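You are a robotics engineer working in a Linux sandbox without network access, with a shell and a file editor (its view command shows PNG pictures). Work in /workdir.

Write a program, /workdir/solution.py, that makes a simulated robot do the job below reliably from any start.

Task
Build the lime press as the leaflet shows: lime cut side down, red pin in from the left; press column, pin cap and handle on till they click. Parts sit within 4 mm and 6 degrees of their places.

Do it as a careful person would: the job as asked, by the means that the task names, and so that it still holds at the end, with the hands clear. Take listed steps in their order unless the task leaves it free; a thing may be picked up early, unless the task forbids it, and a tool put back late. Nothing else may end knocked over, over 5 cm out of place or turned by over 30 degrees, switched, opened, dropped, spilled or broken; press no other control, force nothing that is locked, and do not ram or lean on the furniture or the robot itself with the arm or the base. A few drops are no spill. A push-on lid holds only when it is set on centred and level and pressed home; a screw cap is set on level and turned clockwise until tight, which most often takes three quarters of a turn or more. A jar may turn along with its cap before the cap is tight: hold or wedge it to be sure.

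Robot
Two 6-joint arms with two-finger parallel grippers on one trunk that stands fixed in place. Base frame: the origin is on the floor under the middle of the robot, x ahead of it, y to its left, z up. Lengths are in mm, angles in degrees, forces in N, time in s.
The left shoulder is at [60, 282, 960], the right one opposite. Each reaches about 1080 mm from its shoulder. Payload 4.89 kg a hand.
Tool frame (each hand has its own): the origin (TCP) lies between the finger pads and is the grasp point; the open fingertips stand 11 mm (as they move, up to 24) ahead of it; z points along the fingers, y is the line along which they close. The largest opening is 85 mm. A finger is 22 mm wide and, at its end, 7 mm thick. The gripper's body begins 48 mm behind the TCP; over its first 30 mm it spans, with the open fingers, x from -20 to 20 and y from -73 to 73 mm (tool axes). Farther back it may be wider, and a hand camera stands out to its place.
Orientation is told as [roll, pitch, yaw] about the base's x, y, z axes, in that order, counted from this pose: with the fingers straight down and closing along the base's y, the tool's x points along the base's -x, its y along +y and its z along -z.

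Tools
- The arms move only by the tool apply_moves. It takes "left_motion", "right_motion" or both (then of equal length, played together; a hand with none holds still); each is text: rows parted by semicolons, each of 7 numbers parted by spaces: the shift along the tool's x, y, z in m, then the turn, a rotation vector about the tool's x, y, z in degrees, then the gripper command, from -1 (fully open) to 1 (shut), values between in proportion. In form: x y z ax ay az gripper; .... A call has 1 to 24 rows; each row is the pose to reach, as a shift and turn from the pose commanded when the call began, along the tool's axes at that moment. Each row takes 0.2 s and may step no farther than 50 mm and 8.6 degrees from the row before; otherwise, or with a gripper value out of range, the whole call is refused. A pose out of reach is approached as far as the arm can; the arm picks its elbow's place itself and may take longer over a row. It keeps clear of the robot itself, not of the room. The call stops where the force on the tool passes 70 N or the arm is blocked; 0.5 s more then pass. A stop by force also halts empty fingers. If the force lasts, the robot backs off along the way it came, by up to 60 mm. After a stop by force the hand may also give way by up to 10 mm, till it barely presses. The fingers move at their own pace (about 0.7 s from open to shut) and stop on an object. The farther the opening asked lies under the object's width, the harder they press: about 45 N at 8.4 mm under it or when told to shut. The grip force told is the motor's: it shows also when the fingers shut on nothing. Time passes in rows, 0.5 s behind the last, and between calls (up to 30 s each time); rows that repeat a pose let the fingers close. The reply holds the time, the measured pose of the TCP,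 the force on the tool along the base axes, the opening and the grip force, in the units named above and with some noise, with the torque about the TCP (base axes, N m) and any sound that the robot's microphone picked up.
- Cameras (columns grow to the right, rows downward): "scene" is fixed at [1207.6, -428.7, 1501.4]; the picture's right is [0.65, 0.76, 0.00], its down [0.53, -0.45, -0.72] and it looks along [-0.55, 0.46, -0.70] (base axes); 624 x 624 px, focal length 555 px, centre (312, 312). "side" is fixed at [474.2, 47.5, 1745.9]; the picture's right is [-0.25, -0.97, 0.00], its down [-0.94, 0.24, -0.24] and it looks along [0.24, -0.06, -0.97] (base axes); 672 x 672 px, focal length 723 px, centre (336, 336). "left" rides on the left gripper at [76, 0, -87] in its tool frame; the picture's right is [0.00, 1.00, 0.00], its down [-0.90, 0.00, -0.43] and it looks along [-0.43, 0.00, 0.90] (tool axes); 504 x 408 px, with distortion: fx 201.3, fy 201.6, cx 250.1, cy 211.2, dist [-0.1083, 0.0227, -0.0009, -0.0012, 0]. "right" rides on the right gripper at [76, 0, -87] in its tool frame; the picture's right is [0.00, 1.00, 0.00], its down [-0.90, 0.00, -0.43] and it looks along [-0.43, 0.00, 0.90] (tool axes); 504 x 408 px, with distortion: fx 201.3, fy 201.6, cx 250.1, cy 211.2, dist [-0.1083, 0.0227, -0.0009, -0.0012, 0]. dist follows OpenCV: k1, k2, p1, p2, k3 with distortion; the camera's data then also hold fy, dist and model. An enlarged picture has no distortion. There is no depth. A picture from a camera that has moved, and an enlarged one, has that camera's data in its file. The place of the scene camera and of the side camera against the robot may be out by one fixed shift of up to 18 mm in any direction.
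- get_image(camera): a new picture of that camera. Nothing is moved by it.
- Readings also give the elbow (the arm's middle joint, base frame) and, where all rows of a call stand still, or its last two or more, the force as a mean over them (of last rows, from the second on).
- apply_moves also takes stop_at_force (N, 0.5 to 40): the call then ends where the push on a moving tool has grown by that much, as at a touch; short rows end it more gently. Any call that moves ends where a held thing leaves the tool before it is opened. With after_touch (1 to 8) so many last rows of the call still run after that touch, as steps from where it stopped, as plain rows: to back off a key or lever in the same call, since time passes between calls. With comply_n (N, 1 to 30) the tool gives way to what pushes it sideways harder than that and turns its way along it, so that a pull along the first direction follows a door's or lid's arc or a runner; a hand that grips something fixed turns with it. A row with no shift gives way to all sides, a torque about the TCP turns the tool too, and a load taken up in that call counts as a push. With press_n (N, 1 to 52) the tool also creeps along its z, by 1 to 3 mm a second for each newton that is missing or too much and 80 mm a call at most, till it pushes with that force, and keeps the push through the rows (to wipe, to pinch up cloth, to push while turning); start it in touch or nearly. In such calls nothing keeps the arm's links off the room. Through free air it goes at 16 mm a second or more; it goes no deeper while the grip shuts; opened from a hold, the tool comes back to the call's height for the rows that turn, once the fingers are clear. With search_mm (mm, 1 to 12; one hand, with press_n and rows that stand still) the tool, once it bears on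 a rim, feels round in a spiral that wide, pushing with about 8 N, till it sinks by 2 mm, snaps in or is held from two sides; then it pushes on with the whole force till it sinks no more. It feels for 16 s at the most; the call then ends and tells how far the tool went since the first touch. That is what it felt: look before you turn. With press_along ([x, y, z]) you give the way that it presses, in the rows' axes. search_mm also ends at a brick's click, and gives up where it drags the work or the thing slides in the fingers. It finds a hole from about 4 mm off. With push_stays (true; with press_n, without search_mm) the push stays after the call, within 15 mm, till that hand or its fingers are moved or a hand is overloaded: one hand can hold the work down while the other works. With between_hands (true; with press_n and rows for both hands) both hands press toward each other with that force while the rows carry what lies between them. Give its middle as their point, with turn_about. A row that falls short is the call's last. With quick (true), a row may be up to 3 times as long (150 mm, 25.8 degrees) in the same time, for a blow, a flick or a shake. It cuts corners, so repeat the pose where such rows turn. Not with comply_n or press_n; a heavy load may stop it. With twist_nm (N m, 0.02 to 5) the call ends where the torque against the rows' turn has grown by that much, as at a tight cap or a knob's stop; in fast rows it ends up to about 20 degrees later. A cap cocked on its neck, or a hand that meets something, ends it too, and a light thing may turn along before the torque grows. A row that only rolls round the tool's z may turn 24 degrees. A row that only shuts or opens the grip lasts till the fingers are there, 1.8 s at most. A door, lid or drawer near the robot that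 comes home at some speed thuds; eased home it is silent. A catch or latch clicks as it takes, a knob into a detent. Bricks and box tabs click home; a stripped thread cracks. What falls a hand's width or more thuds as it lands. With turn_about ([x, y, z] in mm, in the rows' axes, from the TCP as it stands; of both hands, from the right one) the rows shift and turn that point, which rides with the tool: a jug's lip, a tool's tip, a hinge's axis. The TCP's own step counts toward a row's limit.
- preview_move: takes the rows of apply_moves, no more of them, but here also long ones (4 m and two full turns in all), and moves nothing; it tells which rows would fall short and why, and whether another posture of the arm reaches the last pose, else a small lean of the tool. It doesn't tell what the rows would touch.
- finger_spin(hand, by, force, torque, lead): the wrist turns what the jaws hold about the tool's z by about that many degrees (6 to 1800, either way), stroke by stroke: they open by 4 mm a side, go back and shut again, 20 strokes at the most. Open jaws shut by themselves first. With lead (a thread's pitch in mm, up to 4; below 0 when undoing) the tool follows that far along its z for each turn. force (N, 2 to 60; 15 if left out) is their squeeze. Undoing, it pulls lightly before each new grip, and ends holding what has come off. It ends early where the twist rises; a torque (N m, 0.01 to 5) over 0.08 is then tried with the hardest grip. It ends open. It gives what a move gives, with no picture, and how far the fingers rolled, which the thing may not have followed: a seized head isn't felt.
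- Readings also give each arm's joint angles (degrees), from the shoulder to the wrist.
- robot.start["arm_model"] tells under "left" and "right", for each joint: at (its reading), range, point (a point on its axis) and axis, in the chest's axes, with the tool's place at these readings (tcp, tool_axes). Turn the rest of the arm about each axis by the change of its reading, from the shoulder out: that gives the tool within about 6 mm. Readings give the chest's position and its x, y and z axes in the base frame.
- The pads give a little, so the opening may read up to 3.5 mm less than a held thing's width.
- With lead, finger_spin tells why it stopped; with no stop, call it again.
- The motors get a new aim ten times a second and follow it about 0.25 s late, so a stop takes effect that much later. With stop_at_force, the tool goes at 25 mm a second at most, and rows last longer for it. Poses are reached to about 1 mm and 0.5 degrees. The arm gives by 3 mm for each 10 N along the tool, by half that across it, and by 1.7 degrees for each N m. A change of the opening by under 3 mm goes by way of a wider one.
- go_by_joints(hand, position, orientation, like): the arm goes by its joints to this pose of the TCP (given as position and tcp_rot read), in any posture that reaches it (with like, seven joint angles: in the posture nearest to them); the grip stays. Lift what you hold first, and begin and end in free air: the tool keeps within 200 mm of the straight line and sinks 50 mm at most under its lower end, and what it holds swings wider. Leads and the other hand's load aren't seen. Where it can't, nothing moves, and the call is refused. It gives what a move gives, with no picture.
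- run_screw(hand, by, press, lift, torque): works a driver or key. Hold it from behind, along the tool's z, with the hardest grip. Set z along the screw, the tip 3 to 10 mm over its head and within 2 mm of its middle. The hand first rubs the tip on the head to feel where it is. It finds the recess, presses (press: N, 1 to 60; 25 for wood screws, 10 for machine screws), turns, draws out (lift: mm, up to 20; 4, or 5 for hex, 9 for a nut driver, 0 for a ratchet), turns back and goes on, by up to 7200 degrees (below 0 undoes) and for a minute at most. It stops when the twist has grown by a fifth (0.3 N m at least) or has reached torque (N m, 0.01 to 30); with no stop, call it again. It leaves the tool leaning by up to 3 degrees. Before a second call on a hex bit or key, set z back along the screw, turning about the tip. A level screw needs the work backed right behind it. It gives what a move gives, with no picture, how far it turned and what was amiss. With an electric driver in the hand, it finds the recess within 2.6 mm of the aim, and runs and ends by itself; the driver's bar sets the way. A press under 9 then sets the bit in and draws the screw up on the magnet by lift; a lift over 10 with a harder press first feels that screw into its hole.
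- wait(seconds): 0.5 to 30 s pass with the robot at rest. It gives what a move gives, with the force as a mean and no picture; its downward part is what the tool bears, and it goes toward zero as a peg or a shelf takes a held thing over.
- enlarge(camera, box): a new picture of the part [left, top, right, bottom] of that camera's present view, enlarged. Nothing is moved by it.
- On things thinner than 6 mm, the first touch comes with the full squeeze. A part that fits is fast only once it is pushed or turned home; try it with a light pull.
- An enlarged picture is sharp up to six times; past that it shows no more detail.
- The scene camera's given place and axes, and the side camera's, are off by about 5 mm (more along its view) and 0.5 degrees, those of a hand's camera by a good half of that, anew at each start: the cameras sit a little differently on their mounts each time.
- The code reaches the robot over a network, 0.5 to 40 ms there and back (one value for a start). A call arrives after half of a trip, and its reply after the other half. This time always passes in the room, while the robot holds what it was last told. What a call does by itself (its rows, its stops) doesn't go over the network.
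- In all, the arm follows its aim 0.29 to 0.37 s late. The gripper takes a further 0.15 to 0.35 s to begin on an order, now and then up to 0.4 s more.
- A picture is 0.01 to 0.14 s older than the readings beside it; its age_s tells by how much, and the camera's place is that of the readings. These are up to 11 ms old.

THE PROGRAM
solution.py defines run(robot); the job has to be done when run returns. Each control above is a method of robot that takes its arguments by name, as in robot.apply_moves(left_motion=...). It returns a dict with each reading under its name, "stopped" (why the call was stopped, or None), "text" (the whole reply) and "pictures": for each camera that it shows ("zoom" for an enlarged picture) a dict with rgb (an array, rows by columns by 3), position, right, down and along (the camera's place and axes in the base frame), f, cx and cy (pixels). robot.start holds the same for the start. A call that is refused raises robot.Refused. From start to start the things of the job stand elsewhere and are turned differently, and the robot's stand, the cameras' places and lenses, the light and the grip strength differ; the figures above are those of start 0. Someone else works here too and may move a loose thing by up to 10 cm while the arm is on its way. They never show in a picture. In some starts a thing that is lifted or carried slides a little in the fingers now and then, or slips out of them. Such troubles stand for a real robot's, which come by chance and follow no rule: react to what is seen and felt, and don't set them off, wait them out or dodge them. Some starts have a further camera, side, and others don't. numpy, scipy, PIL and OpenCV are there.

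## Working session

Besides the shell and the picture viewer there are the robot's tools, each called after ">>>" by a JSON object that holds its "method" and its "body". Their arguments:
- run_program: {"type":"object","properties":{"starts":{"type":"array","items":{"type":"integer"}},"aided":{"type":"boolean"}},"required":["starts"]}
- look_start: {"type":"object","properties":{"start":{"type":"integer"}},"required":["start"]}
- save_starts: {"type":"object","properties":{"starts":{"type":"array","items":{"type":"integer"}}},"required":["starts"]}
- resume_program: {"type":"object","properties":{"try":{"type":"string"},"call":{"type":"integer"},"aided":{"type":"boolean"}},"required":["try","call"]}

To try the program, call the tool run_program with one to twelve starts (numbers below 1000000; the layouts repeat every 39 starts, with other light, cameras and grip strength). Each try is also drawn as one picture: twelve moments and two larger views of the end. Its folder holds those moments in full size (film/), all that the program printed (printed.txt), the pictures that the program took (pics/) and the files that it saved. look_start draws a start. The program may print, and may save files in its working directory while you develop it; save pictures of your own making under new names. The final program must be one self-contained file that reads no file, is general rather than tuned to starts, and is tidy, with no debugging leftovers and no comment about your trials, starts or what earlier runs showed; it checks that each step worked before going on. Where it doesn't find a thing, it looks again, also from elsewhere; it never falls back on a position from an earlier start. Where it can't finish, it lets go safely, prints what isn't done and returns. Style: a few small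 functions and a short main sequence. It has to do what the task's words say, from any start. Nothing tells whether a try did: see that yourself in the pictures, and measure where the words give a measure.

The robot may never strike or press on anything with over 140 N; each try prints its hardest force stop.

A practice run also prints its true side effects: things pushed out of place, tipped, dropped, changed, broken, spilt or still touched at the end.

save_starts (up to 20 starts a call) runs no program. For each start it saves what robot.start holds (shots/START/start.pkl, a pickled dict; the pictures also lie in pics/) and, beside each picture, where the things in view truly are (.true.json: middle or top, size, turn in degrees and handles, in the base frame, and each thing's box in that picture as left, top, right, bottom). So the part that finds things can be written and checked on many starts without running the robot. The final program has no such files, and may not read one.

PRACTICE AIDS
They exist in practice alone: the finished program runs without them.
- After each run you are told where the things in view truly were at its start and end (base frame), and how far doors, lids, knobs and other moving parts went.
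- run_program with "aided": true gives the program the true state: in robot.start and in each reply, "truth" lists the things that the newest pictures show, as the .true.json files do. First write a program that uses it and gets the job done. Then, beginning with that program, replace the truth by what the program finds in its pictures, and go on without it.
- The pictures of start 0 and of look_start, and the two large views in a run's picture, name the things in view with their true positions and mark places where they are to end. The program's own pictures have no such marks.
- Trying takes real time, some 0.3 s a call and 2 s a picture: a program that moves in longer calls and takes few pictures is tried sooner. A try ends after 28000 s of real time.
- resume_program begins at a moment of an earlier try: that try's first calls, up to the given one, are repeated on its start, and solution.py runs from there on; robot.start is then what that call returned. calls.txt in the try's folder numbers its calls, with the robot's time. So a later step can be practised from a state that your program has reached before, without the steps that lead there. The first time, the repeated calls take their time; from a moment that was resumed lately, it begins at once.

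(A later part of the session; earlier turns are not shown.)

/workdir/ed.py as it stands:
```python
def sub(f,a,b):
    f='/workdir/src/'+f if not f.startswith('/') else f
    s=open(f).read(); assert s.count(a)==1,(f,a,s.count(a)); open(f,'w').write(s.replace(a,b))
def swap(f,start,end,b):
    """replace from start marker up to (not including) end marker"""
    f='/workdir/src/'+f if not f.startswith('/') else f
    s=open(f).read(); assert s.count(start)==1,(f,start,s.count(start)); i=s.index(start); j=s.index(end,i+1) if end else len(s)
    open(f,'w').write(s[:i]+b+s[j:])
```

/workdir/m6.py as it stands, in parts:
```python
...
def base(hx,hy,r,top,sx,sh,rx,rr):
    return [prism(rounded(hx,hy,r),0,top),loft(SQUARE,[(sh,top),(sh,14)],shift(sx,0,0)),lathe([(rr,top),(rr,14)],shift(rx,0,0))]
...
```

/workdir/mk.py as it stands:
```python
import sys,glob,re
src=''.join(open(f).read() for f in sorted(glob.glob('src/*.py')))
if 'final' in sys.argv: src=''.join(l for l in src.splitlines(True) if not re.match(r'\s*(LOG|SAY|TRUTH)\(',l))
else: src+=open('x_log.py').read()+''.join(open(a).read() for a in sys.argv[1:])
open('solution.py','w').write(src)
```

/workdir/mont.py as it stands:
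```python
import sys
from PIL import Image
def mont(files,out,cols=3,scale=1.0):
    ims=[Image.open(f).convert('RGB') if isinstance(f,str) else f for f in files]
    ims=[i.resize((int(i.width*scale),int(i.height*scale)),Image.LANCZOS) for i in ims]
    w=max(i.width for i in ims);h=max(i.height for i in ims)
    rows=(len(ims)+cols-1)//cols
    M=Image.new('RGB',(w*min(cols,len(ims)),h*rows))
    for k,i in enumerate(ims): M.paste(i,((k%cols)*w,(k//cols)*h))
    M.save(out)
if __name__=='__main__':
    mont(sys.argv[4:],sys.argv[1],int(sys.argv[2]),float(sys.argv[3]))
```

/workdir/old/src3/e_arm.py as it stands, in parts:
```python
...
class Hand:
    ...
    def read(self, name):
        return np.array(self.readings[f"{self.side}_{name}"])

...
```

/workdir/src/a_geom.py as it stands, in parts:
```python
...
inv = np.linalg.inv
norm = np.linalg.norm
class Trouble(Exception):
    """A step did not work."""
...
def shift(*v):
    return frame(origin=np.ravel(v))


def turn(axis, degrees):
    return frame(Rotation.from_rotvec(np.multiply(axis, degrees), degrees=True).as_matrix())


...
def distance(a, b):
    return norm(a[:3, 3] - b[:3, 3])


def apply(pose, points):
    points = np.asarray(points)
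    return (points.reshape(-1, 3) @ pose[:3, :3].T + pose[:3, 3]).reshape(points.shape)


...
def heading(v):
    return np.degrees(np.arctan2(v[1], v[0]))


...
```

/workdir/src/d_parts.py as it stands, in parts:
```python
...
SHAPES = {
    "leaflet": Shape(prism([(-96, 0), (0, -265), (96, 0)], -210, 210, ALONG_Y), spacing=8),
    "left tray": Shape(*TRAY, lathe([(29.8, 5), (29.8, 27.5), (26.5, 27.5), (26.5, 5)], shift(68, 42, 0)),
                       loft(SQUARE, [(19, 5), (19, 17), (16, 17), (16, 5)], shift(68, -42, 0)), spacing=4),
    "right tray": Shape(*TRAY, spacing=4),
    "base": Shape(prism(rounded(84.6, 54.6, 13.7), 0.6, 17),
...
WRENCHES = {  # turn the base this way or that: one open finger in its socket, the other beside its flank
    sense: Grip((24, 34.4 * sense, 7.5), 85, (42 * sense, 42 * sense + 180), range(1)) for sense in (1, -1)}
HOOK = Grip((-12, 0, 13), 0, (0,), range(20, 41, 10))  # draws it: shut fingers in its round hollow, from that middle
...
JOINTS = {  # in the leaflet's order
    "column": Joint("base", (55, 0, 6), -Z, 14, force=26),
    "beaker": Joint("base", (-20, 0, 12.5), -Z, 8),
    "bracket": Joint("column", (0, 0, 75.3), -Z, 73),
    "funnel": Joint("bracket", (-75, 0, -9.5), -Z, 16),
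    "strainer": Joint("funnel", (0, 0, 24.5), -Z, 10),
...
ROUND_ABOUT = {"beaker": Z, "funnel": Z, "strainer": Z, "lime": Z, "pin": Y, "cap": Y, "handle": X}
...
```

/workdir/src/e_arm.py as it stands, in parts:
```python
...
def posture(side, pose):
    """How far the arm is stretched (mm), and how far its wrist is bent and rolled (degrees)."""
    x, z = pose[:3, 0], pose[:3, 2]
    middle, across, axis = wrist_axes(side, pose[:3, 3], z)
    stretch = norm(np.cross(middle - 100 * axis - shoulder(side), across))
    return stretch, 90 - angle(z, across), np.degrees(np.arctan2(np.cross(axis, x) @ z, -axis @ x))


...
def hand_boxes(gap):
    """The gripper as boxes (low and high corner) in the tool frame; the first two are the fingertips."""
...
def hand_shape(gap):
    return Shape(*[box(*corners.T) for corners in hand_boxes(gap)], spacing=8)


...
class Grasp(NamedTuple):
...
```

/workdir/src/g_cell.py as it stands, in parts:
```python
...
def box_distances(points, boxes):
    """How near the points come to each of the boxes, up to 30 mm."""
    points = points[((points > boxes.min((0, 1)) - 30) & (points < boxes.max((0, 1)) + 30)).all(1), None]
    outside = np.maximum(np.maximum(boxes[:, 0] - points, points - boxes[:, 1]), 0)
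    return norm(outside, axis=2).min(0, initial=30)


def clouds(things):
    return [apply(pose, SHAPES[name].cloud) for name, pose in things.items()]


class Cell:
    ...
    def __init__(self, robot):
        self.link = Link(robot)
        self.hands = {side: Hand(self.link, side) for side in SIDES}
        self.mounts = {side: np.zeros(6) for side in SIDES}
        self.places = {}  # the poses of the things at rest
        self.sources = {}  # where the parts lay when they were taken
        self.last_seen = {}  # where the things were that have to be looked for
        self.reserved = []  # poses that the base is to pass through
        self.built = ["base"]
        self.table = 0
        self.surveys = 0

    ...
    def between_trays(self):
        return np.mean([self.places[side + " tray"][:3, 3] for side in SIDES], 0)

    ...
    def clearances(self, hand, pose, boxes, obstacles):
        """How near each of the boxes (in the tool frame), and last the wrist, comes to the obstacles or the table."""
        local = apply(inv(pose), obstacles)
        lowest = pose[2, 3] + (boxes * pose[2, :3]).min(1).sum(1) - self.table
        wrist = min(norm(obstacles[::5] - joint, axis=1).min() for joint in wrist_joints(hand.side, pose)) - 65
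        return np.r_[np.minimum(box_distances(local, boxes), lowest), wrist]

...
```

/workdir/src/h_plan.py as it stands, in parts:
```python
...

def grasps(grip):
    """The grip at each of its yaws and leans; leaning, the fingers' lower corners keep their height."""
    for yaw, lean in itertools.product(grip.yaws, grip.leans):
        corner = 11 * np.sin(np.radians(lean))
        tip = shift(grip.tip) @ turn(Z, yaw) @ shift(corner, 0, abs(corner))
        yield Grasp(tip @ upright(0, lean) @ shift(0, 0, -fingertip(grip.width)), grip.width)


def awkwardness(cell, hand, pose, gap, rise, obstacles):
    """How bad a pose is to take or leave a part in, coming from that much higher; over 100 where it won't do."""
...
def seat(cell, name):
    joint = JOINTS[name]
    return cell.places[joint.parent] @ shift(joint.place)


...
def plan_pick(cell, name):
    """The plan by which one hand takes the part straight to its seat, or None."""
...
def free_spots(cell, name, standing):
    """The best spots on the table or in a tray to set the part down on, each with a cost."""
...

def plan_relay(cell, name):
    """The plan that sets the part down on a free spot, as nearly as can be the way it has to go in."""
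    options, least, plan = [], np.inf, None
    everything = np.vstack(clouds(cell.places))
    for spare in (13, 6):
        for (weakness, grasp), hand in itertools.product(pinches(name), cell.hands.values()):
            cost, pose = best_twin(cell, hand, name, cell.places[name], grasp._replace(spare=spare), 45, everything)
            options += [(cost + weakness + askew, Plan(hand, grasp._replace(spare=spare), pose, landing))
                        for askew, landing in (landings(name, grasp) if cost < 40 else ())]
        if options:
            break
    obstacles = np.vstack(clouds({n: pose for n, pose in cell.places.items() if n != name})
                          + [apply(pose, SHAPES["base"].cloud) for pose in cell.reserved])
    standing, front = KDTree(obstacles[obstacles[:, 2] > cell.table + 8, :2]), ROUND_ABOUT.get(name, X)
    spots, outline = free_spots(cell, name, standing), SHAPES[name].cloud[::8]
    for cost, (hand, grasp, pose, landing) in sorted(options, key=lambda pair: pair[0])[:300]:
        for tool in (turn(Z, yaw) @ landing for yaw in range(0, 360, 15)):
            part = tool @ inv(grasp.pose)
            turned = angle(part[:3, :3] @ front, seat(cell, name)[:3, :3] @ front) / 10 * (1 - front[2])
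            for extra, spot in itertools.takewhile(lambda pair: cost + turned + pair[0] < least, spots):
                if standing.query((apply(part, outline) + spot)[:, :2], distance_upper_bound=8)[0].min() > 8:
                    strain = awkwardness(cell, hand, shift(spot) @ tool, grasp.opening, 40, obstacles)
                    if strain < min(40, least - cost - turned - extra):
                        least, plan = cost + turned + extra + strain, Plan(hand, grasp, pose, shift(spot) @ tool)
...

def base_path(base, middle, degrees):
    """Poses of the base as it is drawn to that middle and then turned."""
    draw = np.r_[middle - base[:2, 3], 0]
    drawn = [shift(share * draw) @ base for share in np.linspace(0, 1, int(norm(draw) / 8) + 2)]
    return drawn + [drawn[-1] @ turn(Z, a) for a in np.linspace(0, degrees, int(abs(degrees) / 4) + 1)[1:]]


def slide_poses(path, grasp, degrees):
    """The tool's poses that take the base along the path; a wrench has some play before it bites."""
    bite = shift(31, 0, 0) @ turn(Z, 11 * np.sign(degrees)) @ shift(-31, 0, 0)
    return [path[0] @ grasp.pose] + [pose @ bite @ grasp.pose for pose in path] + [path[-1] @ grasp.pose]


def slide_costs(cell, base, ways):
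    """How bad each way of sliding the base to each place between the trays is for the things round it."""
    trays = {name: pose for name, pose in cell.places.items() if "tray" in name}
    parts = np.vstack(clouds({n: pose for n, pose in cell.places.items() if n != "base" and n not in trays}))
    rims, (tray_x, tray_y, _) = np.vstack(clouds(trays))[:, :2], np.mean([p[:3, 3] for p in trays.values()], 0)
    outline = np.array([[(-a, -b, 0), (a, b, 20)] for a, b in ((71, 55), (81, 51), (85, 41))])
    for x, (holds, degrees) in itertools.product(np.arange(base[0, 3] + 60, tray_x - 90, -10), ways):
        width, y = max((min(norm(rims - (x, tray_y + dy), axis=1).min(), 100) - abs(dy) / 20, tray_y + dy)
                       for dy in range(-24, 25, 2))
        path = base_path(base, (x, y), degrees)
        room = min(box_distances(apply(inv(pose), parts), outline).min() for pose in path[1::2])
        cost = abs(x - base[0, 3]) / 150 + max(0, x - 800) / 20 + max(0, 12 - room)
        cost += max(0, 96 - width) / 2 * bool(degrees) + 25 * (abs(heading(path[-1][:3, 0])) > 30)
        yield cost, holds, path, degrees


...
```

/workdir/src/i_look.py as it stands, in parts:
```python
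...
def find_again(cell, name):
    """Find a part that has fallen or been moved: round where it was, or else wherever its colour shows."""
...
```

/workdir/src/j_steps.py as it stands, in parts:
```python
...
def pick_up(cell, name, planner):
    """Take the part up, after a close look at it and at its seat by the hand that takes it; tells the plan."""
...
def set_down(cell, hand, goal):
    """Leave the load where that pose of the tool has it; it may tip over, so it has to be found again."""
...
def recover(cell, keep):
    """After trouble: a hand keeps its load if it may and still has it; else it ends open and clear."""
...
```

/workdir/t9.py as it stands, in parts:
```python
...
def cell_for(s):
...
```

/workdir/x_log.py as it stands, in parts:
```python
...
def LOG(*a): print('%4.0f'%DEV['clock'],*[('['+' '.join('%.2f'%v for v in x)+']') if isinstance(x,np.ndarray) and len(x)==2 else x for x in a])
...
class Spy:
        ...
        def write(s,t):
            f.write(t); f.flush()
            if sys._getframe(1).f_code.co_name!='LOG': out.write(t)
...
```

```bash
cd /workdir && cat src/j_steps.py; cat x_log.py; cat x_drop.py; cat t9.py
```

```text
# ---------------------------------------------------------------- the steps

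ATTEMPTS = 5


def grab(cell, hand, name, grasp):
    """Come down on the part and shut the fingers on it."""
    goal = cell.places[name] @ grasp.pose
    hand.asked_gap = grasp.opening
    cell.travel(hand, hand.within_reach(hover(cell, name, withdrawn(goal, 40), 5)))
    confirm(cell, hand, name)
    hand.move(withdrawn(goal, 40), step=20)
    hand.feel(goal, 8)
    SAY(hand, "at", difference(goal, hand.pose))
    if (hand.pose - goal)[2, 3] > 3:
        raise Trouble(f"the fingers met something on their way to the {name}")
    hand.set_gap(SOFT_GAPS.get(name, max(0, grasp.width - 9)))
    SAY(hand, "shut")
    if not hand.grips(name, grasp.width):
        raise Trouble(f"the fingers missed the {name}")
    hold = inv(hand.pose) @ cell.places.pop(name)
    hand.load, hand.hold, hand.width = name, shift(0, inv(grasp.pose)[1, 3] - hold[1, 3], 0) @ hold, grasp.width


def short_of_seat(cell, hand):
    return (seat(cell, hand.load) - hand.pose @ hand.hold)[:3, 3] @ way_in(cell, hand.load)


def draw_out(cell, hand):
    """Draw the load back out of its joint."""
    back = JOINTS[hand.load].stroke + 8 - short_of_seat(cell, hand)
    hand.move(shift(-back * way_in(cell, hand.load)) @ hand.aim, step=8)


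def at_seat(cell, hand, name, grasp, back):
    """The tool's pose that holds the part so far back from its seat."""
    cost, pose = best_seat(cell, hand, name, grasp)
    if cost == np.inf:
        raise Trouble(f"the {name} cannot be brought to its place as it is held")
    return shift(-back * way_in(cell, name)) @ pose @ grasp.pose


def look_at_seat(cell, hand, name, grasp):
    """Look at the part's seat with the hand turned as it will be there."""
    outlook = raised(at_seat(cell, hand, name, grasp, JOINTS[name].stroke), 20)
    behind_fingers = max(0, -(inv(outlook) @ seat(cell, name))[0, 3])
    refresh(cell, hand, JOINTS[name].parent, outlook @ shift(-behind_fingers, 0, 0))


def pick_up(cell, name, planner):
    """Take the part up, after a close look at it and at its seat by the hand that takes it; tells the plan."""
    looked = None
    for _ in range(ATTEMPTS):
        if name not in cell.places:
            find_again(cell, name)
        hand, grasp, cell.places[name], stopover = plan = planner(cell, name) or plan_relay(cell, name)
        if looked == (hand, stopover is None):
            break
        cell.park(cell.other(hand))
        hand.asked_gap = 85
        if stopover is None:
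            look_at_seat(cell, hand, name, grasp)
        if locate(cell, hand, name, hover(cell, name, cell.places[name] @ grasp.pose)):
            looked = hand, stopover is None
    else:
        raise Trouble(f"the {name} could not be made out from close by")
    grab(cell, hand, name, grasp)
    if JOINTS[name].parent in cell.built and distance(plan.part, seat(cell, name)) < JOINTS[name].stroke:
        draw_out(cell, hand)
    else:
        cell.sources[name] = hand.pose @ hand.hold
        hand.move(raised(hand.aim, 25), step=10)
    return plan


def let_go(cell, hand):
    """Open the fingers and rise clear."""
    if hand.load:
        cell.places[hand.load], hand.load = hand.pose @ hand.hold, None
    hand.set_gap(min(85, hand.gap + 11))
    hand.move(hand.within_reach(withdrawn(hand.aim, 25)), cell.vantage(hand, withdrawn(hand.aim, 40)), step=15)


def set_down(cell, hand, goal):
    """Leave the load where that pose of the tool has it; it may tip over, so it has to be found again."""
    name = hand.load
    cell.travel(hand, cell.vantage(hand, raised(goal, 30)))
    hand.feel(raised(goal, -3), 4)
    SAY(hand, "down", difference(goal, hand.pose))
    let_go(cell, hand)
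    cell.lose(name)


def fetch(cell, name):
    """The hand that has taken the part up for its seat, after stopovers if need be; None if the part sits there."""
    for _ in range(ATTEMPTS):
        if name not in cell.places:
            find_again(cell, name)
        if name not in CLICKING and is_seated(cell, name):
            return None
        hand, _, _, stopover = pick_up(cell, name, plan_pick)
        if stopover is None:
            return hand
        set_down(cell, hand, stopover)
    raise Trouble(f"the {name} does not come to lie as it has to")


@contextlib.contextmanager
def touching(cell, name, place):
    """Gives a hand whose fingertips rest on the outer end of a part that is in; draws it off afterwards."""
    (hand, pose), way = plan_push(cell, name, place), way_in(cell, name)
    hand.asked_gap = PUSHES[name].width
    cell.travel(hand, pose)
    hand.feel(shift(20 * way) @ pose, 3)
    SAY(hand, "touching", difference(pose, hand.pose))
    try:
        yield hand
    finally:
        hand.press(way, 1)
        hand.move(shift(-10 * way) @ hand.aim, step=8)


def line_up(cell, hand):
    """Take the load to its joint's mouth, unless it slides in by itself."""
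    name, stroke = hand.load, JOINTS[hand.load].stroke
    cell.travel(hand, at_seat(cell, hand, name, hand.grasp, stroke + 10))
    regauge(cell, hand)
    hand.settle(at_seat(cell, hand, name, hand.grasp, min(stroke, short_of_seat(cell, hand))), way_in(cell, name))


def is_home(cell, hand):
    if hand.load in CLICKING:
        return cell.link.clicked
    return -4 < short_of_seat(cell, hand) < 2.5 + JOINTS[hand.load].fall


def push_home(cell, hand, backer=None):
    """Push the load in, feeling for the hole if it catches at the mouth; the backer pushes against it."""
    name, joint, way = hand.load, JOINTS[hand.load], way_in(cell, hand.load)
    short = functools.partial(short_of_seat, cell, hand)

    def press(force):
        if backer:
            backer.press(-way, max(2, force - 2), push_stays=True)
        hand.press(way, force, short())
        SAY(hand, f"press {force}", np.round(inv(seat(cell, name)) @ hand.pose @ hand.hold, 1)[:3, 3])

    hand.feel(shift((short() + 2) * way) @ hand.aim, 4, step=1.5)
    SAY(hand, "feel", np.round(inv(seat(cell, name)) @ hand.pose @ hand.hold, 1)[:3, 3])
    if short() > max(3 + joint.fall, joint.stroke - 7):
        press(4)
    if short() > max(3 + joint.fall, joint.stroke - 7):
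        hand.press(way, 8, search_mm=3)
        SAY(hand, "search", np.round(inv(seat(cell, name)) @ hand.pose @ hand.hold, 1)[:3, 3])
    force = min(8, joint.force)
    while not is_home(cell, hand) and force <= joint.force and short() > -5:
        before = short()
        press(force)
        if before - short() < 1.5:
            force += 6 if short() < 5 else np.inf
    for force in (10, 2) if backer else (2,):
        press(force)
    if not is_home(cell, hand):
        draw_out(cell, hand)
        raise Trouble(f"the {name} did not go home")


def inspect(cell, hand, name):
    """Check by sight that the part sits in its place."""
    views = cell.two_views(hand, name, hand.aim)
    pose = right_way_round(name, fit(SHAPES[name], seat(cell, name), views, leeway(name, 3, 3)), views)
    if not accept(cell, name, pose, views):
        raise Trouble(f"the {name} is not seen in its place")
    if not is_seated(cell, name):
        cell.lose(name)
        raise Trouble(f"the {name} does not sit right")


def put_back(cell, hand):
    set_down(cell, hand, cell.sources[hand.load] @ inv(hand.hold))


def recover(cell, keep):
    """After trouble: a hand keeps its load if it may and still has it; else it ends open and clear."""
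    for hand in cell.hands.values():
        name, hand.load = hand.load, None
        hand.play([hand.aim] * 2)
        if name and hand.grips(name, hand.width):
            hand.load = name
            if not keep or cell.link.popped or best_seat(cell, hand, name, hand.grasp)[0] > 60:
                put_back(cell, hand)
        elif name or not (hand.gap > 20 and hand.asked_gap and not cell.blocked(hand, [hand.pose])):
            if name:
                cell.last_seen[name] = hand.pose @ hand.hold
            let_go(cell, hand)


def secure_column(cell):
    """If a catch was heard to let go, draw the column upright by its top and press it home again."""
    if cell.link.popped:
        home, top = seat(cell, "column"), (0, 0, 144)
        hand, pose = plan_push(cell, "column", home)
        cell.park(cell.other(hand))
        leaning = in_joint(cell, "column", cell.two_views(hand, "column", raised(pose, 20)))
        lean = (apply(leaning, top) - apply(home, top)) * (1, 1, 0)
        LOG("lean", lean)
        with touching(cell, "column", shift(lean) @ home) as hand:
            hand.press(-Z, 4)
            hand.move(shift(-lean) @ hand.aim, step=2)
            hand.press(-Z, JOINTS["column"].force)
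            SAY(hand, "secured")
            cell.link.popped = False


def put_in(cell, hand):
    name, cell.link.clicked = hand.load, False
    line_up(cell, hand)
    with touching(cell, "pin", seat(cell, "pin")) if name == "cap" else contextlib.nullcontext() as backer:
        push_home(cell, hand, backer)
        if name in CLICKING:
            cell.built.append(name)
            cell.places[name], hand.load = seat(cell, name), None
    let_go(cell, hand)
    if name not in CLICKING:
        inspect(cell, hand, name)


def add_part(cell, name):
    secure_column(cell)
    if hand := next((hand for hand in cell.hands.values() if hand.load), None):
        cell.park(cell.other(hand))
        look_at_seat(cell, hand, name, hand.grasp)
    if name not in cell.built and (hand := hand or fetch(cell, name)):
        put_in(cell, hand)
    if name not in cell.built:
        cell.built.append(name)


def slide_base(cell):
    hand, grasp, path, degrees = plan_slide(cell)
    if distance(path[0], path[-1]) < 15 and not degrees:
        return
    cell.park(cell.other(hand))
    refresh(cell, hand, "base", raised(path[0] @ grasp.pose, 70))
    poses = slide_poses(base_path(cell.places["base"], path[-1][:2, 3], degrees), grasp, degrees)
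    hand.asked_gap = grasp.width
    cell.travel(hand, raised(poses[0], 35))
    hand.settle(raised(poses[0], 14), Z)
    confirm(cell, hand, "base")
    hand.feel(raised(hand.aim, -14), 4)
    SAY(hand, "in base", difference(poses[0], hand.pose))
    for i in range(0, len(poses), 5):
        if (hand.pose - poses[0])[2, 3] > 3 or hand.link.readings[hand.side + "_ft_force"][2] > 10:
            break  # a finger is on top of the base
        hand.move(*poses[i:i + 5])
    SAY(hand, "slid", i)
    cell.places["base"] = hand.pose @ inv(grasp.pose)
    hand.move(raised(hand.aim, 40), step=10)
    if not locate(cell, hand, "base", raised(hand.aim, 40)):
        search_for(cell, "base")


def face_front(cell):
    """Where the base stands back to front or far off, slide it so that the hands get at all its joints."""
    if "base" not in cell.places:
        search_for(cell, "base")
    if abs(heading(cell.places["base"][:3, 0])) > 30 or cell.places["base"][0, 3] > 845:
        slide_base(cell)
    if abs(heading(cell.places["base"][:3, 0])) > 30:
        raise Trouble("the base did not turn all the way")


def persist(cell, step, *arguments):
    """Do the step, and again after trouble."""
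    for attempt in range(ATTEMPTS):
        try:
            if attempt:
                recover(cell, keep=attempt % 2)
            return step(cell, *arguments)
        except Trouble as trouble:
            print(f"{step.__name__.replace('_', ' ')}: {trouble}")
    raise Trouble("too many attempts")


def stand_down(cell):
    """Set down what the hands hold and take them clear."""
    for hand in cell.hands.values():
        with contextlib.suppress(Trouble):
            if hand.load:
                put_back(cell, hand)
        with contextlib.suppress(Trouble):
            let_go(cell, hand)
            cell.park(hand)


def run(robot):
    cell = Cell(robot)
    try:
        persist(cell, find_everything)
        persist(cell, face_front)
        for name in JOINTS:
            persist(cell, add_part, name)
        persist(cell, secure_column)
        print("The press is built.")
    except (Trouble, Lost, robot.Refused) as trouble:
        print(f"Stopped: {trouble}. Not done:", ", ".join(name for name in JOINTS if name not in cell.built))
    stand_down(cell)


# ---- development hooks
import pickle, time, traceback
np.set_printoptions(precision=1,suppress=True,linewidth=200)
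NAMES={'base':'press base','column':'press column','beaker':'juice beaker','bracket':'ring bracket','funnel':'press funnel','strainer':'press strainer','lime':'key lime half','lever':'press lever','pin':'pivot pin','cap':'pin cap','handle':'lever handle','left tray':'left press parts tray','right tray':'right press parts tray','leaflet':'lime press leaflet'}
DEV={'truth':{},'clock':0,'views':[],'calls':0}
def LOG(*a): print('%4.0f'%DEV['clock'],*[('['+' '.join('%.2f'%v for v in x)+']') if isinstance(x,np.ndarray) and len(x)==2 else x for x in a])
def SAY(h,tag,*a):
    r=h.link.readings; k=h.side
    LOG('  ',tag,k[0],*a,'F',r[k+'_ft_force'],'gap',r[k+'_finger_gap'],(r['stopped'] or '')[:60],[l[:120] for l in r['text'].split('\n') if not l.startswith(('left_','right_','left joints','right joints','chest','clock','stopped in'))] or '','#%d'%DEV['calls'])
def TRUTH(cell,name):
    t=DEV['truth'].get(NAMES[name])
    if t:
        p=cell.places[name]; pts=SHAPES[name].points; c=apply(p,(pts.min(0)+pts.max(0))/2); per=180 if name in('column','right tray','cap','handle') else 360
        a=(heading(p[:3,0] if name not in('pin','cap') else -np.cross(Z,p[:3,1]))-t['yaw']-(-90 if name in('pin','cap') else 90)+per/2)%per-per/2
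        LOG('     vs truth',name,c-t['centre'],'' if LOOKS[name].headings==ROUND else round(a),'tilt',t['tilt'])
class Spy:
    def __init__(s,r): s.r=r; s.start=r.start; s.Refused=r.Refused
    def __getattr__(s,n):
        def call(**k):
            out=getattr(s.r,n)(**k); DEV['calls']+=1; DEV['clock']=out.get('clock',DEV['clock']); DEV['truth'].update({t['name']:t for t in out.get('truth',[])})
            if n=='apply_moves':
                for l in out['text'].split('\n'):
                    if l.startswith('heard') and l!='heard: snap': LOG('   !',l,'#%d'%DEV['calls'])
                if out['stopped'] and 'left the tool' in out['stopped']:
                    side='left' if '(left' in out['stopped'] else 'right'
                    LOG('   ! DROP at',out[side+'_position'],out[side+'_finger_gap'])
                    if DEV['truth']:
                        old=dict(DEV['truth']); s.r.wait(seconds=2); DEV['calls']+=2
                        for t in s.r.get_image(camera='scene').get('truth',[]):
                            DEV['truth'][t['name']]=t; o=old.get(t['name'])
                            if not o or norm(np.subtract(o['centre'],t['centre']))>1.5 or abs(o['tilt']-t['tilt'])>2: LOG('   ! now',t['name'],t['centre'],'yaw',t['yaw'],'tilt',t['tilt'],'was',o and o['centre'])
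                if out['stopped'] and 'as much as was asked' not in out['stopped']: LOG('   !',out['stopped'][:200],'#%d'%DEV['calls'])
            return out
        return call
_view=Cell.view
def _logged_view(self,hand,picture,name=None):
    DEV['views'].append(dict(side=hand.side,name=name,pic={**picture,'rgb':cv2.imencode('.jpg',picture['rgb'][...,::-1],[1,97])[1]},things=self.things(),load=hand.load,mounts={k:v.copy() for k,v in self.mounts.items()},hands={k:(h.pose,h.gap) for k,h in self.hands.items()},clock=DEV['clock'],call=DEV['calls'],truth=dict(DEV['truth'])))
    return _view(self,hand,picture,name)
Cell.view=_logged_view
_run=run
def run(robot):
    import sys,io
    out=sys.stdout; f=open('log.txt','w')
    class Tee:
        def write(s,t):
            f.write(t); f.flush()
            if sys._getframe(1).f_code.co_name!='LOG': out.write(t)
        def flush(s): pass
    sys.stdout=Tee()
    try: _run(Spy(robot))
    except Exception: print(traceback.format_exc()[-1200:])
    finally:
        print('clock %.0f cpu %.0f'%(DEV['clock'],time.process_time())); sys.stdout=out; pickle.dump(DEV['views'],open('views.pkl','wb'))

DEV['drops']={}
_play=Hand.play
def _dropping_play(self,poses,**o):
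    d=DEV['drops']
    if self.load in d and not o:
        t0=DEV.setdefault(('t0',self.load),DEV['clock'])
        left=int((t0+d[self.load]-DEV['clock'])/0.2)
        if left<len(poses):
            name=self.load; left=max(left,0); d.pop(name); gap=self.asked_gap
            if left and (s:=_play(self,poses[:left])): return s
            self.load=None; self.asked_gap=min(85,self.gap+9); _play(self,(poses[left:]+poses[-1:]*3)[:3]); _play(self,[self.aim]*3); self.asked_gap=gap; _play(self,[self.aim]*2)
            self.load=name; self.link.robot.wait(seconds=2)
            t={t['name']:t for t in self.link.robot.get_image(camera='scene').get('truth',[])}.get(NAMES[name])
            print('INJ',name,'t%.0f'%DEV['clock'],self.pose[:3,3].round(),'->',t and (t['centre'],t['yaw'],t['tilt']))
            raise Trouble('injected')
    return _play(self,poses,**o)
Hand.play=_dropping_play
_real=_run
def _run(robot):
    rng=np.random.default_rng(int(abs(np.sum(robot.start['pictures']['scene']['rgb'],dtype=np.int64))%100000))
    DEV['drops']={n:rng.uniform(1.5,7) for n in rng.choice(list(JOINTS),NDROPS,replace=False)}
    _real(robot)
NDROPS=3
from dev import *
import dev,tr,time,sys
dev.LOG=lambda *a:None
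class R: start={k:v for s in SIDES for k,v in {s+'_position':[360,285*SIDES[s],1100],s+'_tcp_rot':[0,0,0],s+'_finger_gap':85}.items()}
def cell_for(s):
    T=tr.truth(s); P=from_truth(T)
    if 'left tray' not in P:
        P['left tray']=shift(P['bracket'][:3,3]*(1,1,0)+(862-857.5,-40,740))
    L=P['left tray']; 
    P['right tray']=shift(0,-390,0)@L
    P.setdefault('pin',L@shift(-60,-35,16)); P.setdefault('cap',L@shift(-88,-337,16)); P.setdefault('handle',L@shift(-25,-395,17)); P.setdefault('lever',L@shift(96,-335,23.5))
    if 'funnel' in P:
        t=T[NAMES['funnel']]; P['funnel']=P['funnel']@shift(0,0,16)@turn(Z,{8: 330, 10: 90, 12: 0, 14: 180, 17: 330, 19: 0, 23: 90, 24: 15, 30: 0, 31: 0, 32: 15, 33: 0, 36: 15, 37: 0}.get(s,0))@turn(Y,t['tilt'])@shift(0,0,-16)
    c=Cell(R); c.places=P; c.table=740
    for h in c.hands.values():
        h.wall=L[1,3]-195-600
    return c
def test(s):
    c=cell_for(s); out='%2d '%s; t0=time.time()
    b=c.places['base']
    if abs(heading(b[:3,0]))>30 or b[0,3]>845:
        try: h,g,path,dg=plan_slide(c); out+=f" SLIDE {h.side[0]} {(path[-1]-b)[:2,3].round()} {dg:.0f}"; c.places['base']=path[-1]
        except Trouble: out+=' NO SLIDE'
    for n in JOINTS:
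        if n not in c.places: out+=f' {n}:?'
        else:
            try:
                h,g,_,_=plan_pick(c,n) or plan_relay(c,n); a=best_twin(c,h,n,c.places[n],g,45); b=best_seat(c,h,n,g)
                out+=f' {n[:3]} {h.side[0]}{angle((a[1]@g.pose)[:3,2],-Z):2.0f}/{angle((b[1]@g.pose)[:3,2],-Z):2.0f} {a[0]:3.0f}+{b[0]:<2.0f}'
            except Trouble as e: out+=f' {n.upper():>9s} FAILS  '
        c.places[n]=seat(c,n)
    return out+f' {time.time()-t0:.0f}s'
if __name__=='__main__':
    from multiprocessing import Pool
    for o in Pool(2).imap(test,[int(a) for a in sys.argv[1:]] or range(39)): print(o)
```

```bash
cd /workdir && cat dev.py | head -40; cat > /tmp/t.py <<'E'
from t9 import *
for s in (5,8,3,4,12,27,33):
    c=cell_for(s); base=c.places['base']
    print(s, base[:3,3].round(), round(heading(base[:3,0])), 'trays',c.between_trays().round(), {n:c.places[n][:2,3].round().tolist() for n in c.places if n in JOINTS})
    askew, obstacles = heading(base[:3, 0]), np.vstack(clouds({n: p for n, p in c.places.items() if n != "base"}))
    holds=[Grasp(shift(-20, 0, 0) @ turn(Z, -askew) @ pose, width) for pose, width, _ in grasps(HOOK)]
    for h in c.hands.values():
        for g in holds:
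            p=base@g.pose
            print('  ',h.side, np.round(posture(h.side,p)), round(awkwardness(c,h,p,0,30,obstacles),1), c.clearances(h,p,hand_boxes(0),obstacles).round())
E
PYTHONPATH=.:$PYTHONPATH python3 mk.py && PYTHONPATH=.:$PYTHONPATH python3 /tmp/t.py
```

```text
import glob, json, pickle, os
from PIL import Image
def load_src(names=None):
    G=globals()
    for f in sorted(glob.glob('/workdir/src/*.py')):
        if names is None or os.path.basename(f)[0] in names: exec(compile(open(f).read(),f,'exec'),G)
LOG=print
load_src()
np.set_printoptions(precision=2,suppress=True,linewidth=160)
def pic(path):
    p=json.load(open(path[:-4]+'.json')); p['rgb']=np.array(Image.open(path).convert('RGB')); return p
def draw(view,items,k=2,crop=None):
    im=cv2.resize(view.rgb,None,fx=k,fy=k,interpolation=cv2.INTER_CUBIC)
    allp=[]
    for shape,pose in items:
        _,px,_=view.outline(shape,pose); allp.append(px)
        for u in (px+.5)*k-.5: cv2.circle(im,(int(round(u[0]*8)),int(round(u[1]*8))),8,(255,0,255),-1,cv2.LINE_AA,3)
    im=Image.fromarray(im)
    if crop is not None and len(np.vstack(allp)):
        a=np.vstack(allp)*k; im=im.crop((*(a.min(0)-crop).astype(int),*(a.max(0)+crop).astype(int)))
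    return im
from mont import mont
def show(p): return np.r_[p[:3,3],Rotation.from_matrix(p[:3,:3]).as_euler('xyz',degrees=True)]
def ortho(view,origin,u,v,ur,vr,k=8,grid=5):
    us=np.arange(ur[0],ur[1],1/k); vs=np.arange(vr[1],vr[0],-1/k)
    P=np.asarray(origin)+us[None,:,None]*np.asarray(u)+vs[:,None,None]*np.asarray(v)
    im=sample(view.rgb,view.project(P)).copy(); ov=im.copy()
    for a in range(int(np.ceil(ur[0]/grid))*grid,int(ur[1]),grid):
        x=int(round((a-ur[0])*k)); cv2.line(ov,(x,0),(x,len(vs)),(0,255,255),1)
        if a%(2*grid)==0: cv2.putText(im,str(a),(x+1,10),0,.36,(255,0,0),1);cv2.putText(ov,str(a),(x+1,10),0,.36,(255,0,0),1)
    for a in range(int(np.ceil(vr[0]/grid))*grid,int(vr[1]),grid):
        y=int(round((vr[1]-a)*k)); cv2.line(ov,(0,y),(len(us),y),(0,255,255),1)
        if a%(2*grid)==0: cv2.putText(im,str(a),(0,y-2),0,.36,(255,0,0),1);cv2.putText(ov,str(a),(0,y-2),0,.36,(255,0,0),1)
    return Image.fromarray(cv2.addWeighted(im,.7,ov,.3,0))
def survey(path):
    log,T=pickle.load(open(path+'/survey.pkl','rb'))
    return [(side,tag,{**p,'rgb':cv2.imdecode(p['rgb'],1)},pose) for side,tag,p,pose in log],T
NAMES={'base':'press base','column':'press column','beaker':'juice beaker','bracket':'ring bracket','funnel':'press funnel','strainer':'press strainer','lime':'key lime half','lever':'press lever','pin':'pivot pin','cap':'pin cap','handle':'lever handle','left tray':'left press parts tray','right tray':'right press parts tray','leaflet':'lime press leaflet'}
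def from_truth(T):
    P={}
5 [858.  15. 740.] 15 trays [812.  15. 740.] {'column': [716.0, -24.0], 'beaker': [890.0, -204.0], 'bracket': [808.0, 250.0], 'funnel': [876.0, 365.0], 'strainer': [890.0, -308.0], 'lime': [667.0, -309.0], 'lever': [908.0, -125.0], 'pin': [752.0, 175.0], 'cap': [723.0, -127.0], 'handle': [787.0, -185.0]}
   left [688.   7.  20.] 112.1 [13. 13. 30. 30. 30. 30. 30.  5. 30.  0. 58.]
   left [659.  11.  20.] 113.4 [13. 13. 30. 30. 30. 30. 24.  0. 30.  0. 44.]
   left [640.  15.  19.] 115.1 [13. 13. 28. 28. 30. 28. 12.  0. 30.  0. 29.]
   right [698.  -8. -21.] 112.1 [13. 13. 30. 30. 30. 30. 30.  5. 30.  0. 39.]
   right [670. -12. -21.] 113.4 [13. 13. 30. 30. 30. 30. 24.  0. 30.  0. 35.]
   right [651. -16. -20.] 115.1 [13. 13. 28. 28. 30. 28. 12.  0. 30.  0. 29.]
8 [849. -37. 740.] -8 trays [762. -35. 740.] {'column': [668.0, -58.0], 'beaker': [619.0, -380.0], 'bracket': [758.0, 200.0], 'funnel': [910.0, 188.0], 'strainer': [920.0, -154.0], 'lime': [715.0, -289.0], 'lever': [858.0, -175.0], 'pin': [702.0, 125.0], 'cap': [674.0, -177.0], 'handle': [737.0, -235.0]}
   left [703.   8.  23.] 112.1 [13. 13. 30. 30. 30. 30. 30. 30. 30.  0. 40.]
   left [676.  13.  23.] 113.4 [13. 13. 30. 30. 30. 30. 30. 14. 30.  0. 29.]
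   left [657.  17.  21.] 115.1 [13. 13. 28. 28. 30. 30. 30.  0. 30.  0. 16.]
   right [667.  -7. -19.] 112.1 [13. 13. 30. 30. 30. 30. 30. 30. 30.  0. 27.]
   right [638. -10. -18.] 113.4 [13. 13. 30. 30. 30. 30. 30. 14. 30.  0.  8.]
   right [618. -14. -17.] 115.1 [13. 13. 28. 28. 30. 30. 30.  0. 30.  0.  7.]
3 [874. -32. 740.] 165 trays [862. -35. 740.] {'column': [738.0, 14.0], 'beaker': [1051.0, -295.0], 'bracket': [858.0, 200.0], 'funnel': [1027.0, 51.0], 'strainer': [795.0, -399.0], 'lime': [1034.0, -190.0], 'lever': [958.0, -175.0], 'pin': [802.0, 125.0], 'cap': [774.0, -177.0], 'handle': [837.0, -235.0]}
   left [760.   8.  22.] 3.9 [13. 13. 30. 30. 30. 30. 30. 30. 30. 11. 28.]
   left [732.  12.  21.] 6.8 [13. 13. 30. 30. 30. 30. 30. 10. 30.  7. 13.]
   left [712.  16.  20.] 115.1 [13. 13. 28. 28. 30. 30. 30.  0. 30.  4. 17.]
   right [722.  -6. -17.] 3.4 [13. 13. 30. 30. 30. 30. 30. 30. 30. 11. 50.]
   right [693.  -9. -17.] 6.8 [13. 13. 30. 30. 30. 30. 30. 10. 30.  7. 39.]
   right [672. -13. -16.] 115.1 [13. 13. 28. 28. 30. 30. 30.  0. 30.  4. 24.]
4 [893. -33. 740.] -3 trays [862. -35. 740.] {'column': [1054.0, 217.0], 'beaker': [944.0, -275.0], 'bracket': [858.0, 200.0], 'funnel': [901.0, 86.0], 'strainer': [839.0, -294.0], 'lime': [718.0, -374.0], 'lever': [958.0, -175.0], 'pin': [802.0, 125.0], 'cap': [773.0, -177.0], 'handle': [837.0, -235.0]}
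   left [739.   8.  22.] 1.0 [ 13.  13.  30.  30.  30.  30.  30.  30.  30.  30. 153.]
   left [711.  12.  21.] 2.3 [ 13.  13.  30.  30.  30.  30.  30.  30.  30.  30. 125.]
   left [692.  16.  20.] 4.0 [13. 13. 28. 28. 30. 30. 30. 30. 30. 30. 94.]
   right [707.  -6. -18.] 1.0 [ 13.  13.  30.  30.  30.  30.  30.  30.  30.  30. 148.]
   right [678. -10. -17.] 2.3 [ 13.  13.  30.  30.  30.  30.  30.  30.  30.  30. 126.]
   right [657. -13. -16.] 4.0 [13. 13. 28. 28. 30. 30. 30. 30. 30. 30. 96.]
12 [889. -24. 740.] 4 trays [862. -35. 740.] {'column': [903.0, 330.0], 'beaker': [1041.0, -324.0], 'bracket': [858.0, 200.0], 'funnel': [1015.0, 96.0], 'strainer': [941.0, -277.0], 'lime': [845.0, -353.0], 'lever': [958.0, -175.0], 'pin': [802.0, 125.0], 'cap': [773.0, -177.0], 'handle': [837.0, -235.0]}
   left [732.   8.  22.] 1.0 [ 13.  13.  30.  30.  30.  30.  30.  30.  30.  30. 155.]
   left [704.  12.  21.] 2.3 [ 13.  13.  30.  30.  30.  30.  30.  30.  30.  30. 125.]
   left [685.  16.  20.] 4.0 [13. 13. 28. 28. 30. 30. 30. 30. 30. 30. 95.]
   right [706.  -7. -18.] 1.0 [ 13.  13.  30.  30.  30.  30.  30.  30.  30.  30. 149.]
   right [678. -10. -18.] 2.3 [ 13.  13.  30.  30.  30.  30.  30.  30.  30.  30. 127.]
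   right [657. -14. -17.] 4.0 [13. 13. 28. 28. 30. 30. 30. 30. 30. 30. 97.]
27 [963. -28. 740.] 13 trays [862. -35. 740.] {'column': [884.0, 92.0], 'beaker': [896.0, -379.0], 'bracket': [858.0, 200.0], 'funnel': [801.0, 13.0], 'strainer': [741.0, -94.0], 'lime': [932.0, -267.0], 'lever': [958.0, -175.0], 'pin': [802.0, 125.0], 'cap': [773.0, -177.0], 'handle': [837.0, -235.0]}
   left [801.   7.  20.] inf [13. 13. 30. 30. 30. 30. 30. 30. 30. 30. 45.]
   left [772.  11.  20.] 3.6 [13. 13. 30. 30. 30. 30. 30. 30. 30. 20. 48.]
   left [752.  15.  18.] 115.3 [13. 13. 28. 28. 30. 30. 30. 30. 30.  0. 57.]
   right [770.  -6. -16.] 2.2 [13. 13. 30. 30. 30. 30. 30. 30. 30. 30. 99.]
   right [740.  -9. -16.] 2.3 [ 13.  13.  30.  30.  30.  30.  30.  30.  30.  20. 101.]
   right [719. -12. -15.] 115.1 [13. 13. 28. 28. 30. 30. 30. 30. 30.  0. 76.]
33 [851. -85. 740.] -11 trays [862. -85. 740.] {'column': [873.0, 60.0], 'beaker': [1028.0, -149.0], 'bracket': [858.0, 150.0], 'funnel': [1013.0, 147.0], 'strainer': [740.0, -446.0], 'lime': [882.0, -339.0], 'lever': [958.0, -225.0], 'pin': [802.0, 75.0], 'cap': [774.0, -227.0], 'handle': [837.0, -285.0]}
   left [733.   9.  26.] 1.1 [ 13.  13.  30.  30.  30.  30.  30.  30.  30.  30. 111.]
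   left [706.  14.  25.] 2.3 [ 13.  13.  30.  30.  30.  30.  30.  30.  30.  30. 126.]
   left [688.  19.  24.] 4.1 [ 13.  13.  28.  28.  30.  30.  30.  30.  30.  30. 107.]
   right [646.  -6. -16.] 1.0 [ 13.  13.  30.  30.  30.  30.  30.  30.  30.  30. 152.]
   right [617.  -9. -15.] 2.3 [ 13.  13.  30.  30.  30.  30.  30.  30.  30.  30. 140.]
   right [596. -12. -14.] 4.0 [ 13.  13.  28.  28.  30.  30.  30.  30.  30.  30. 119.]
```

```bash
cd /workdir && cat ed.py && mkdir -p old/src7 && cp src/*.py old/src7/ && cat > /tmp/p.py <<'E'
from ed import *
sub('g_cell.py','''        self.reserved = []  # poses that the base is to pass through
''','')
swap('h_plan.py','def slide_costs(','def XXXX' if 0 else None,'') if 0 else None
s=open('src/h_plan.py').read()
i=s.index('def slide_costs(')
s=s[:i]+'''def slide_costs(things, base, ways):
    """How bad each way of sliding the base to each place between the trays is for the things round it."""
    trays = {name: pose for name, pose in things.items() if "tray" in name}
    parts = np.vstack(clouds({name: pose for name, pose in things.items() if name not in trays}))
    rims, (tray_x, tray_y, _) = np.vstack(clouds(trays))[:, :2], np.mean([p[:3, 3] for p in trays.values()], 0)
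    outline = np.array([[(-a, -b, 0), (a, b, 20)] for a, b in ((71, 55), (81, 51), (85, 41))])
    for x, (holds, degrees) in itertools.product(np.arange(base[0, 3] + 60, tray_x - 90, -10), ways):
        width, y = max((min(norm(rims - (x, tray_y + dy), axis=1).min(), 100) - abs(dy) / 20, tray_y + dy)
                       for dy in range(-24, 25, 2))
        path = base_path(base, (x, y), degrees)
        room = min(box_distances(apply(inv(pose), parts), outline).min() for pose in path[1::2])
        cost = abs(x - base[0, 3]) / 150 + max(0, x - 800) / 20 + max(0, 12 - room)
        cost += max(0, 96 - width) / 2 * bool(degrees) + 25 * (not faces_robot(path[-1]))
        yield cost, holds, path, degrees


def plan_slide(cell, without=None):
    """The slide that brings the base within easy reach, its front to the robot, if that one part were away."""
    base, best = cell.places["base"], Slide(50)
    things = {name: pose for name, pose in cell.places.items() if name not in ("base", without)}
    askew, obstacles = heading(base[:3, 0]), np.vstack(clouds(things))
    ways = [(list(grasps(grip)), sense * (-sense * askew % 360)) for sense, grip in WRENCHES.items()]
    ways.append(([Grasp(shift(-20, 0, 0) @ turn(Z, -askew) @ pose, width) for pose, width, _ in grasps(HOOK)], 0))
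    for cost, holds, path, degrees in sorted(slide_costs(things, base, ways), key=lambda option: option[0]):
        for hand, grasp in itertools.product(cell.hands.values(), holds):
            poses = slide_poses(path[::4] + path[-1:], grasp, degrees)
            if cost < best.cost and abs(np.diff([posture(hand.side, pose)[2] for pose in poses])).max() < 90:
                strain = max(awkwardness(cell, hand, pose, grasp.width, 30, obstacles) for pose in poses)
                if cost + strain / 2 < best.cost:
                    best = Slide(cost + strain / 2, hand, grasp, path, degrees)
    LOG("slide", without, round(best.cost, 1), best.hand and (best.hand.side, best.grasp.width, (best.path[-1] - base)[:2, 3], round(best.degrees)))
    return best


def swept(slide):
    """Points through which the base and the hand pass."""
    tool = hand_shape(slide.grasp.width).cloud[::3]
    return np.vstack([apply(pose, SHAPES["base"].cloud[::3]) for pose in slide.path[::3]]
                     + [apply(pose, tool) for pose in slide_poses(slide.path[::3], slide.grasp, slide.degrees)])
'''
open('src/h_plan.py','w').write(s)
sub('h_plan.py','''def grasps(grip):''','''class Slide(NamedTuple):
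    cost: float
    hand: Hand = None
    grasp: Grasp = None
    path: list = ()  # of the base
    degrees: float = 0


def grasps(grip):''')
sub('h_plan.py','''def base_path(''','''def faces_robot(base):
    return abs(heading(base[:3, 0])) < 30


def base_path(''')
sub('h_plan.py','''def plan_relay(cell, name):
    """The plan that sets the part down on a free spot, as nearly as can be the way it has to go in."""''','''def plan_relay(cell, name, avoid=np.zeros((0, 3))):
    """The plan that sets the part down on a spot free of things and of those points, nearly as it has to go in."""''')
sub('h_plan.py','''    obstacles = np.vstack(clouds({n: pose for n, pose in cell.places.items() if n != name})
                          + [apply(pose, SHAPES["base"].cloud) for pose in cell.reserved])
    standing, front = KDTree(obstacles[obstacles[:, 2] > cell.table + 8, :2]), ROUND_ABOUT.get(name, X)
    spots, outline = free_spots(cell, name, standing), SHAPES[name].cloud[::8]
''','''    obstacles = np.vstack(clouds({other: pose for other, pose in cell.places.items() if other != name}))
    standing = KDTree(np.vstack([obstacles[obstacles[:, 2] > cell.table + 8], avoid])[:, :2])
    spots, outline, front = free_spots(cell, name, standing), SHAPES[name].cloud[::8], ROUND_ABOUT.get(name, X)
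''')
sub('j_steps.py','''def slide_base(cell):
    hand, grasp, path, degrees = plan_slide(cell)
    if distance(path[0], path[-1]) < 15 and not degrees:
        return
''','''def make_room(cell):
    """Set a loose part aside if it keeps the base from being turned; tells the slide to make then."""
    base, slide = cell.places["base"], plan_slide(cell)
    if not faces_robot(base) and slide.cost > 15:
        slides = {name: plan_slide(cell, name) for name in JOINTS if distance(cell.places[name], base) < 220}
        name = min(slides, key=lambda name: slides[name].cost, default=None)
        if name and slides[name].cost < slide.cost - 8:
            hand, _, _, stopover = pick_up(cell, name, functools.partial(plan_relay, avoid=swept(slides[name])))
            set_down(cell, hand, stopover)
            find_again(cell, name)
            return plan_slide(cell)
    return slide


def slide_base(cell, slide):
    _, hand, grasp, path, degrees = slide
    if not hand or distance(path[0], path[-1]) < 15 and not degrees:
        return
''')
sub('j_steps.py','''    if abs(heading(cell.places["base"][:3, 0])) > 30 or cell.places["base"][0, 3] > 845:
        slide_base(cell)
    if abs(heading(cell.places["base"][:3, 0])) > 30:
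        raise Trouble("the base did not turn all the way")
''','''    for name in JOINTS.keys() - cell.places.keys():
        find_again(cell, name)
    if not faces_robot(cell.places["base"]) or cell.places["base"][0, 3] > 845:
        slide_base(cell, make_room(cell))
    if not faces_robot(cell.places["base"]):
        raise Trouble("the base does not face the robot")
''')
sub('j_steps.py','recover(cell, keep=attempt % 2)','recover(cell, keep=step is add_part and attempt % 2)')
E
python3 - < /tmp/p.py && python3 mk.py && cat > /tmp/t.py <<'E'
from t9 import *
dev.LOG=print
for s in (3,1,19,22,30,31,32,11):
    c=cell_for(s); base=c.places['base']; t0=time.time()
    print('==',s)
    slide=plan_slide(c)
    if slide.cost>15:
        slides = {name: plan_slide(c, name) for name in JOINTS if distance(c.places[name], base) < 220}
        name = min(slides, key=lambda name: slides[name].cost, default=None)
        p=plan_relay(c,name,avoid=swept(slides[name])); c.places[name]=p.stopover@inv(p.grasp.pose)
        sl=plan_slide(c); c.places['base']=sl.path[-1]
        for n in JOINTS:
            plan_pick(c,n); c.places[n]=seat(c,n)
    print(time.time()-t0)
E
PYTHONPATH=.:$PYTHONPATH python3 /tmp/t.py
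```

```text
def sub(f,a,b):
    f='/workdir/src/'+f if not f.startswith('/') else f
    s=open(f).read(); assert s.count(a)==1,(f,a,s.count(a)); open(f,'w').write(s.replace(a,b))
def swap(f,start,end,b):
    """replace from start marker up to (not including) end marker"""
    f='/workdir/src/'+f if not f.startswith('/') else f
    s=open(f).read(); assert s.count(start)==1,(f,start,s.count(start)); i=s.index(start); j=s.index(end,i+1) if end else len(s)
    open(f,'w').write(s[:i]+b+s[j:])
== 3
slide None 29.8 ('right', 0, array([-20.,  -3.]), 0)
slide column 26.0 ('right', 0, array([-80.,  -3.]), 0)
slide funnel 29.8 ('right', 0, array([-20.,  -3.]), 0)
slide lever 29.8 ('right', 0, array([-20.,  -3.]), 0)
slide pin 29.8 ('right', 0, array([-20.,  -3.]), 0)
slide cap 29.8 ('right', 0, array([-20.,  -3.]), 0)
slide handle 29.8 ('right', 0, array([-20.,  -3.]), 0)
relay column left 4 w 30 lean 0 0 to [847.  345.  739.8] up [0. 0. 1.]
slide None 26.0 ('right', 0, array([-80.,  -3.]), 0)
plan column ('left', 1.3, 0)
plan beaker ('right', 6.8, 30)
plan bracket ('left', 1.8, 0)
plan funnel ('left', 15.7, 40)
plan strainer ('right', 0.1, 0)
plan lime ('right', 7.2, 30)
plan lever ('right', 2.7, 10)
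plan pin ('left', 6.5, 28)
plan cap ('right', 8.7, 28)
plan handle ('right', 2.5, 0)
78.19113636016846
== 1
slide None 0.9 ('right', 85, array([0., 3.]), -166)
3.965174674987793
== 19
slide None 1.6 ('left', 85, array([-50.,   1.]), -163)
2.8104617595672607
== 22
slide None 0.9 ('right', 85, array([0., 2.]), -171)
5.366440773010254
== 30
slide None 1.0 ('right', 85, array([ 0., -3.]), -192)
3.6984522342681885
== 31
slide None 1.1 ('right', 85, array([-10.,  -5.]), -179)
4.6392481327056885
== 32
slide None 1.0 ('right', 85, array([-10.,   5.]), -183)
7.165951728820801
== 11
slide None 0.8 ('left', 85, array([ 0., -1.]), 159)
3.0234830379486084
```

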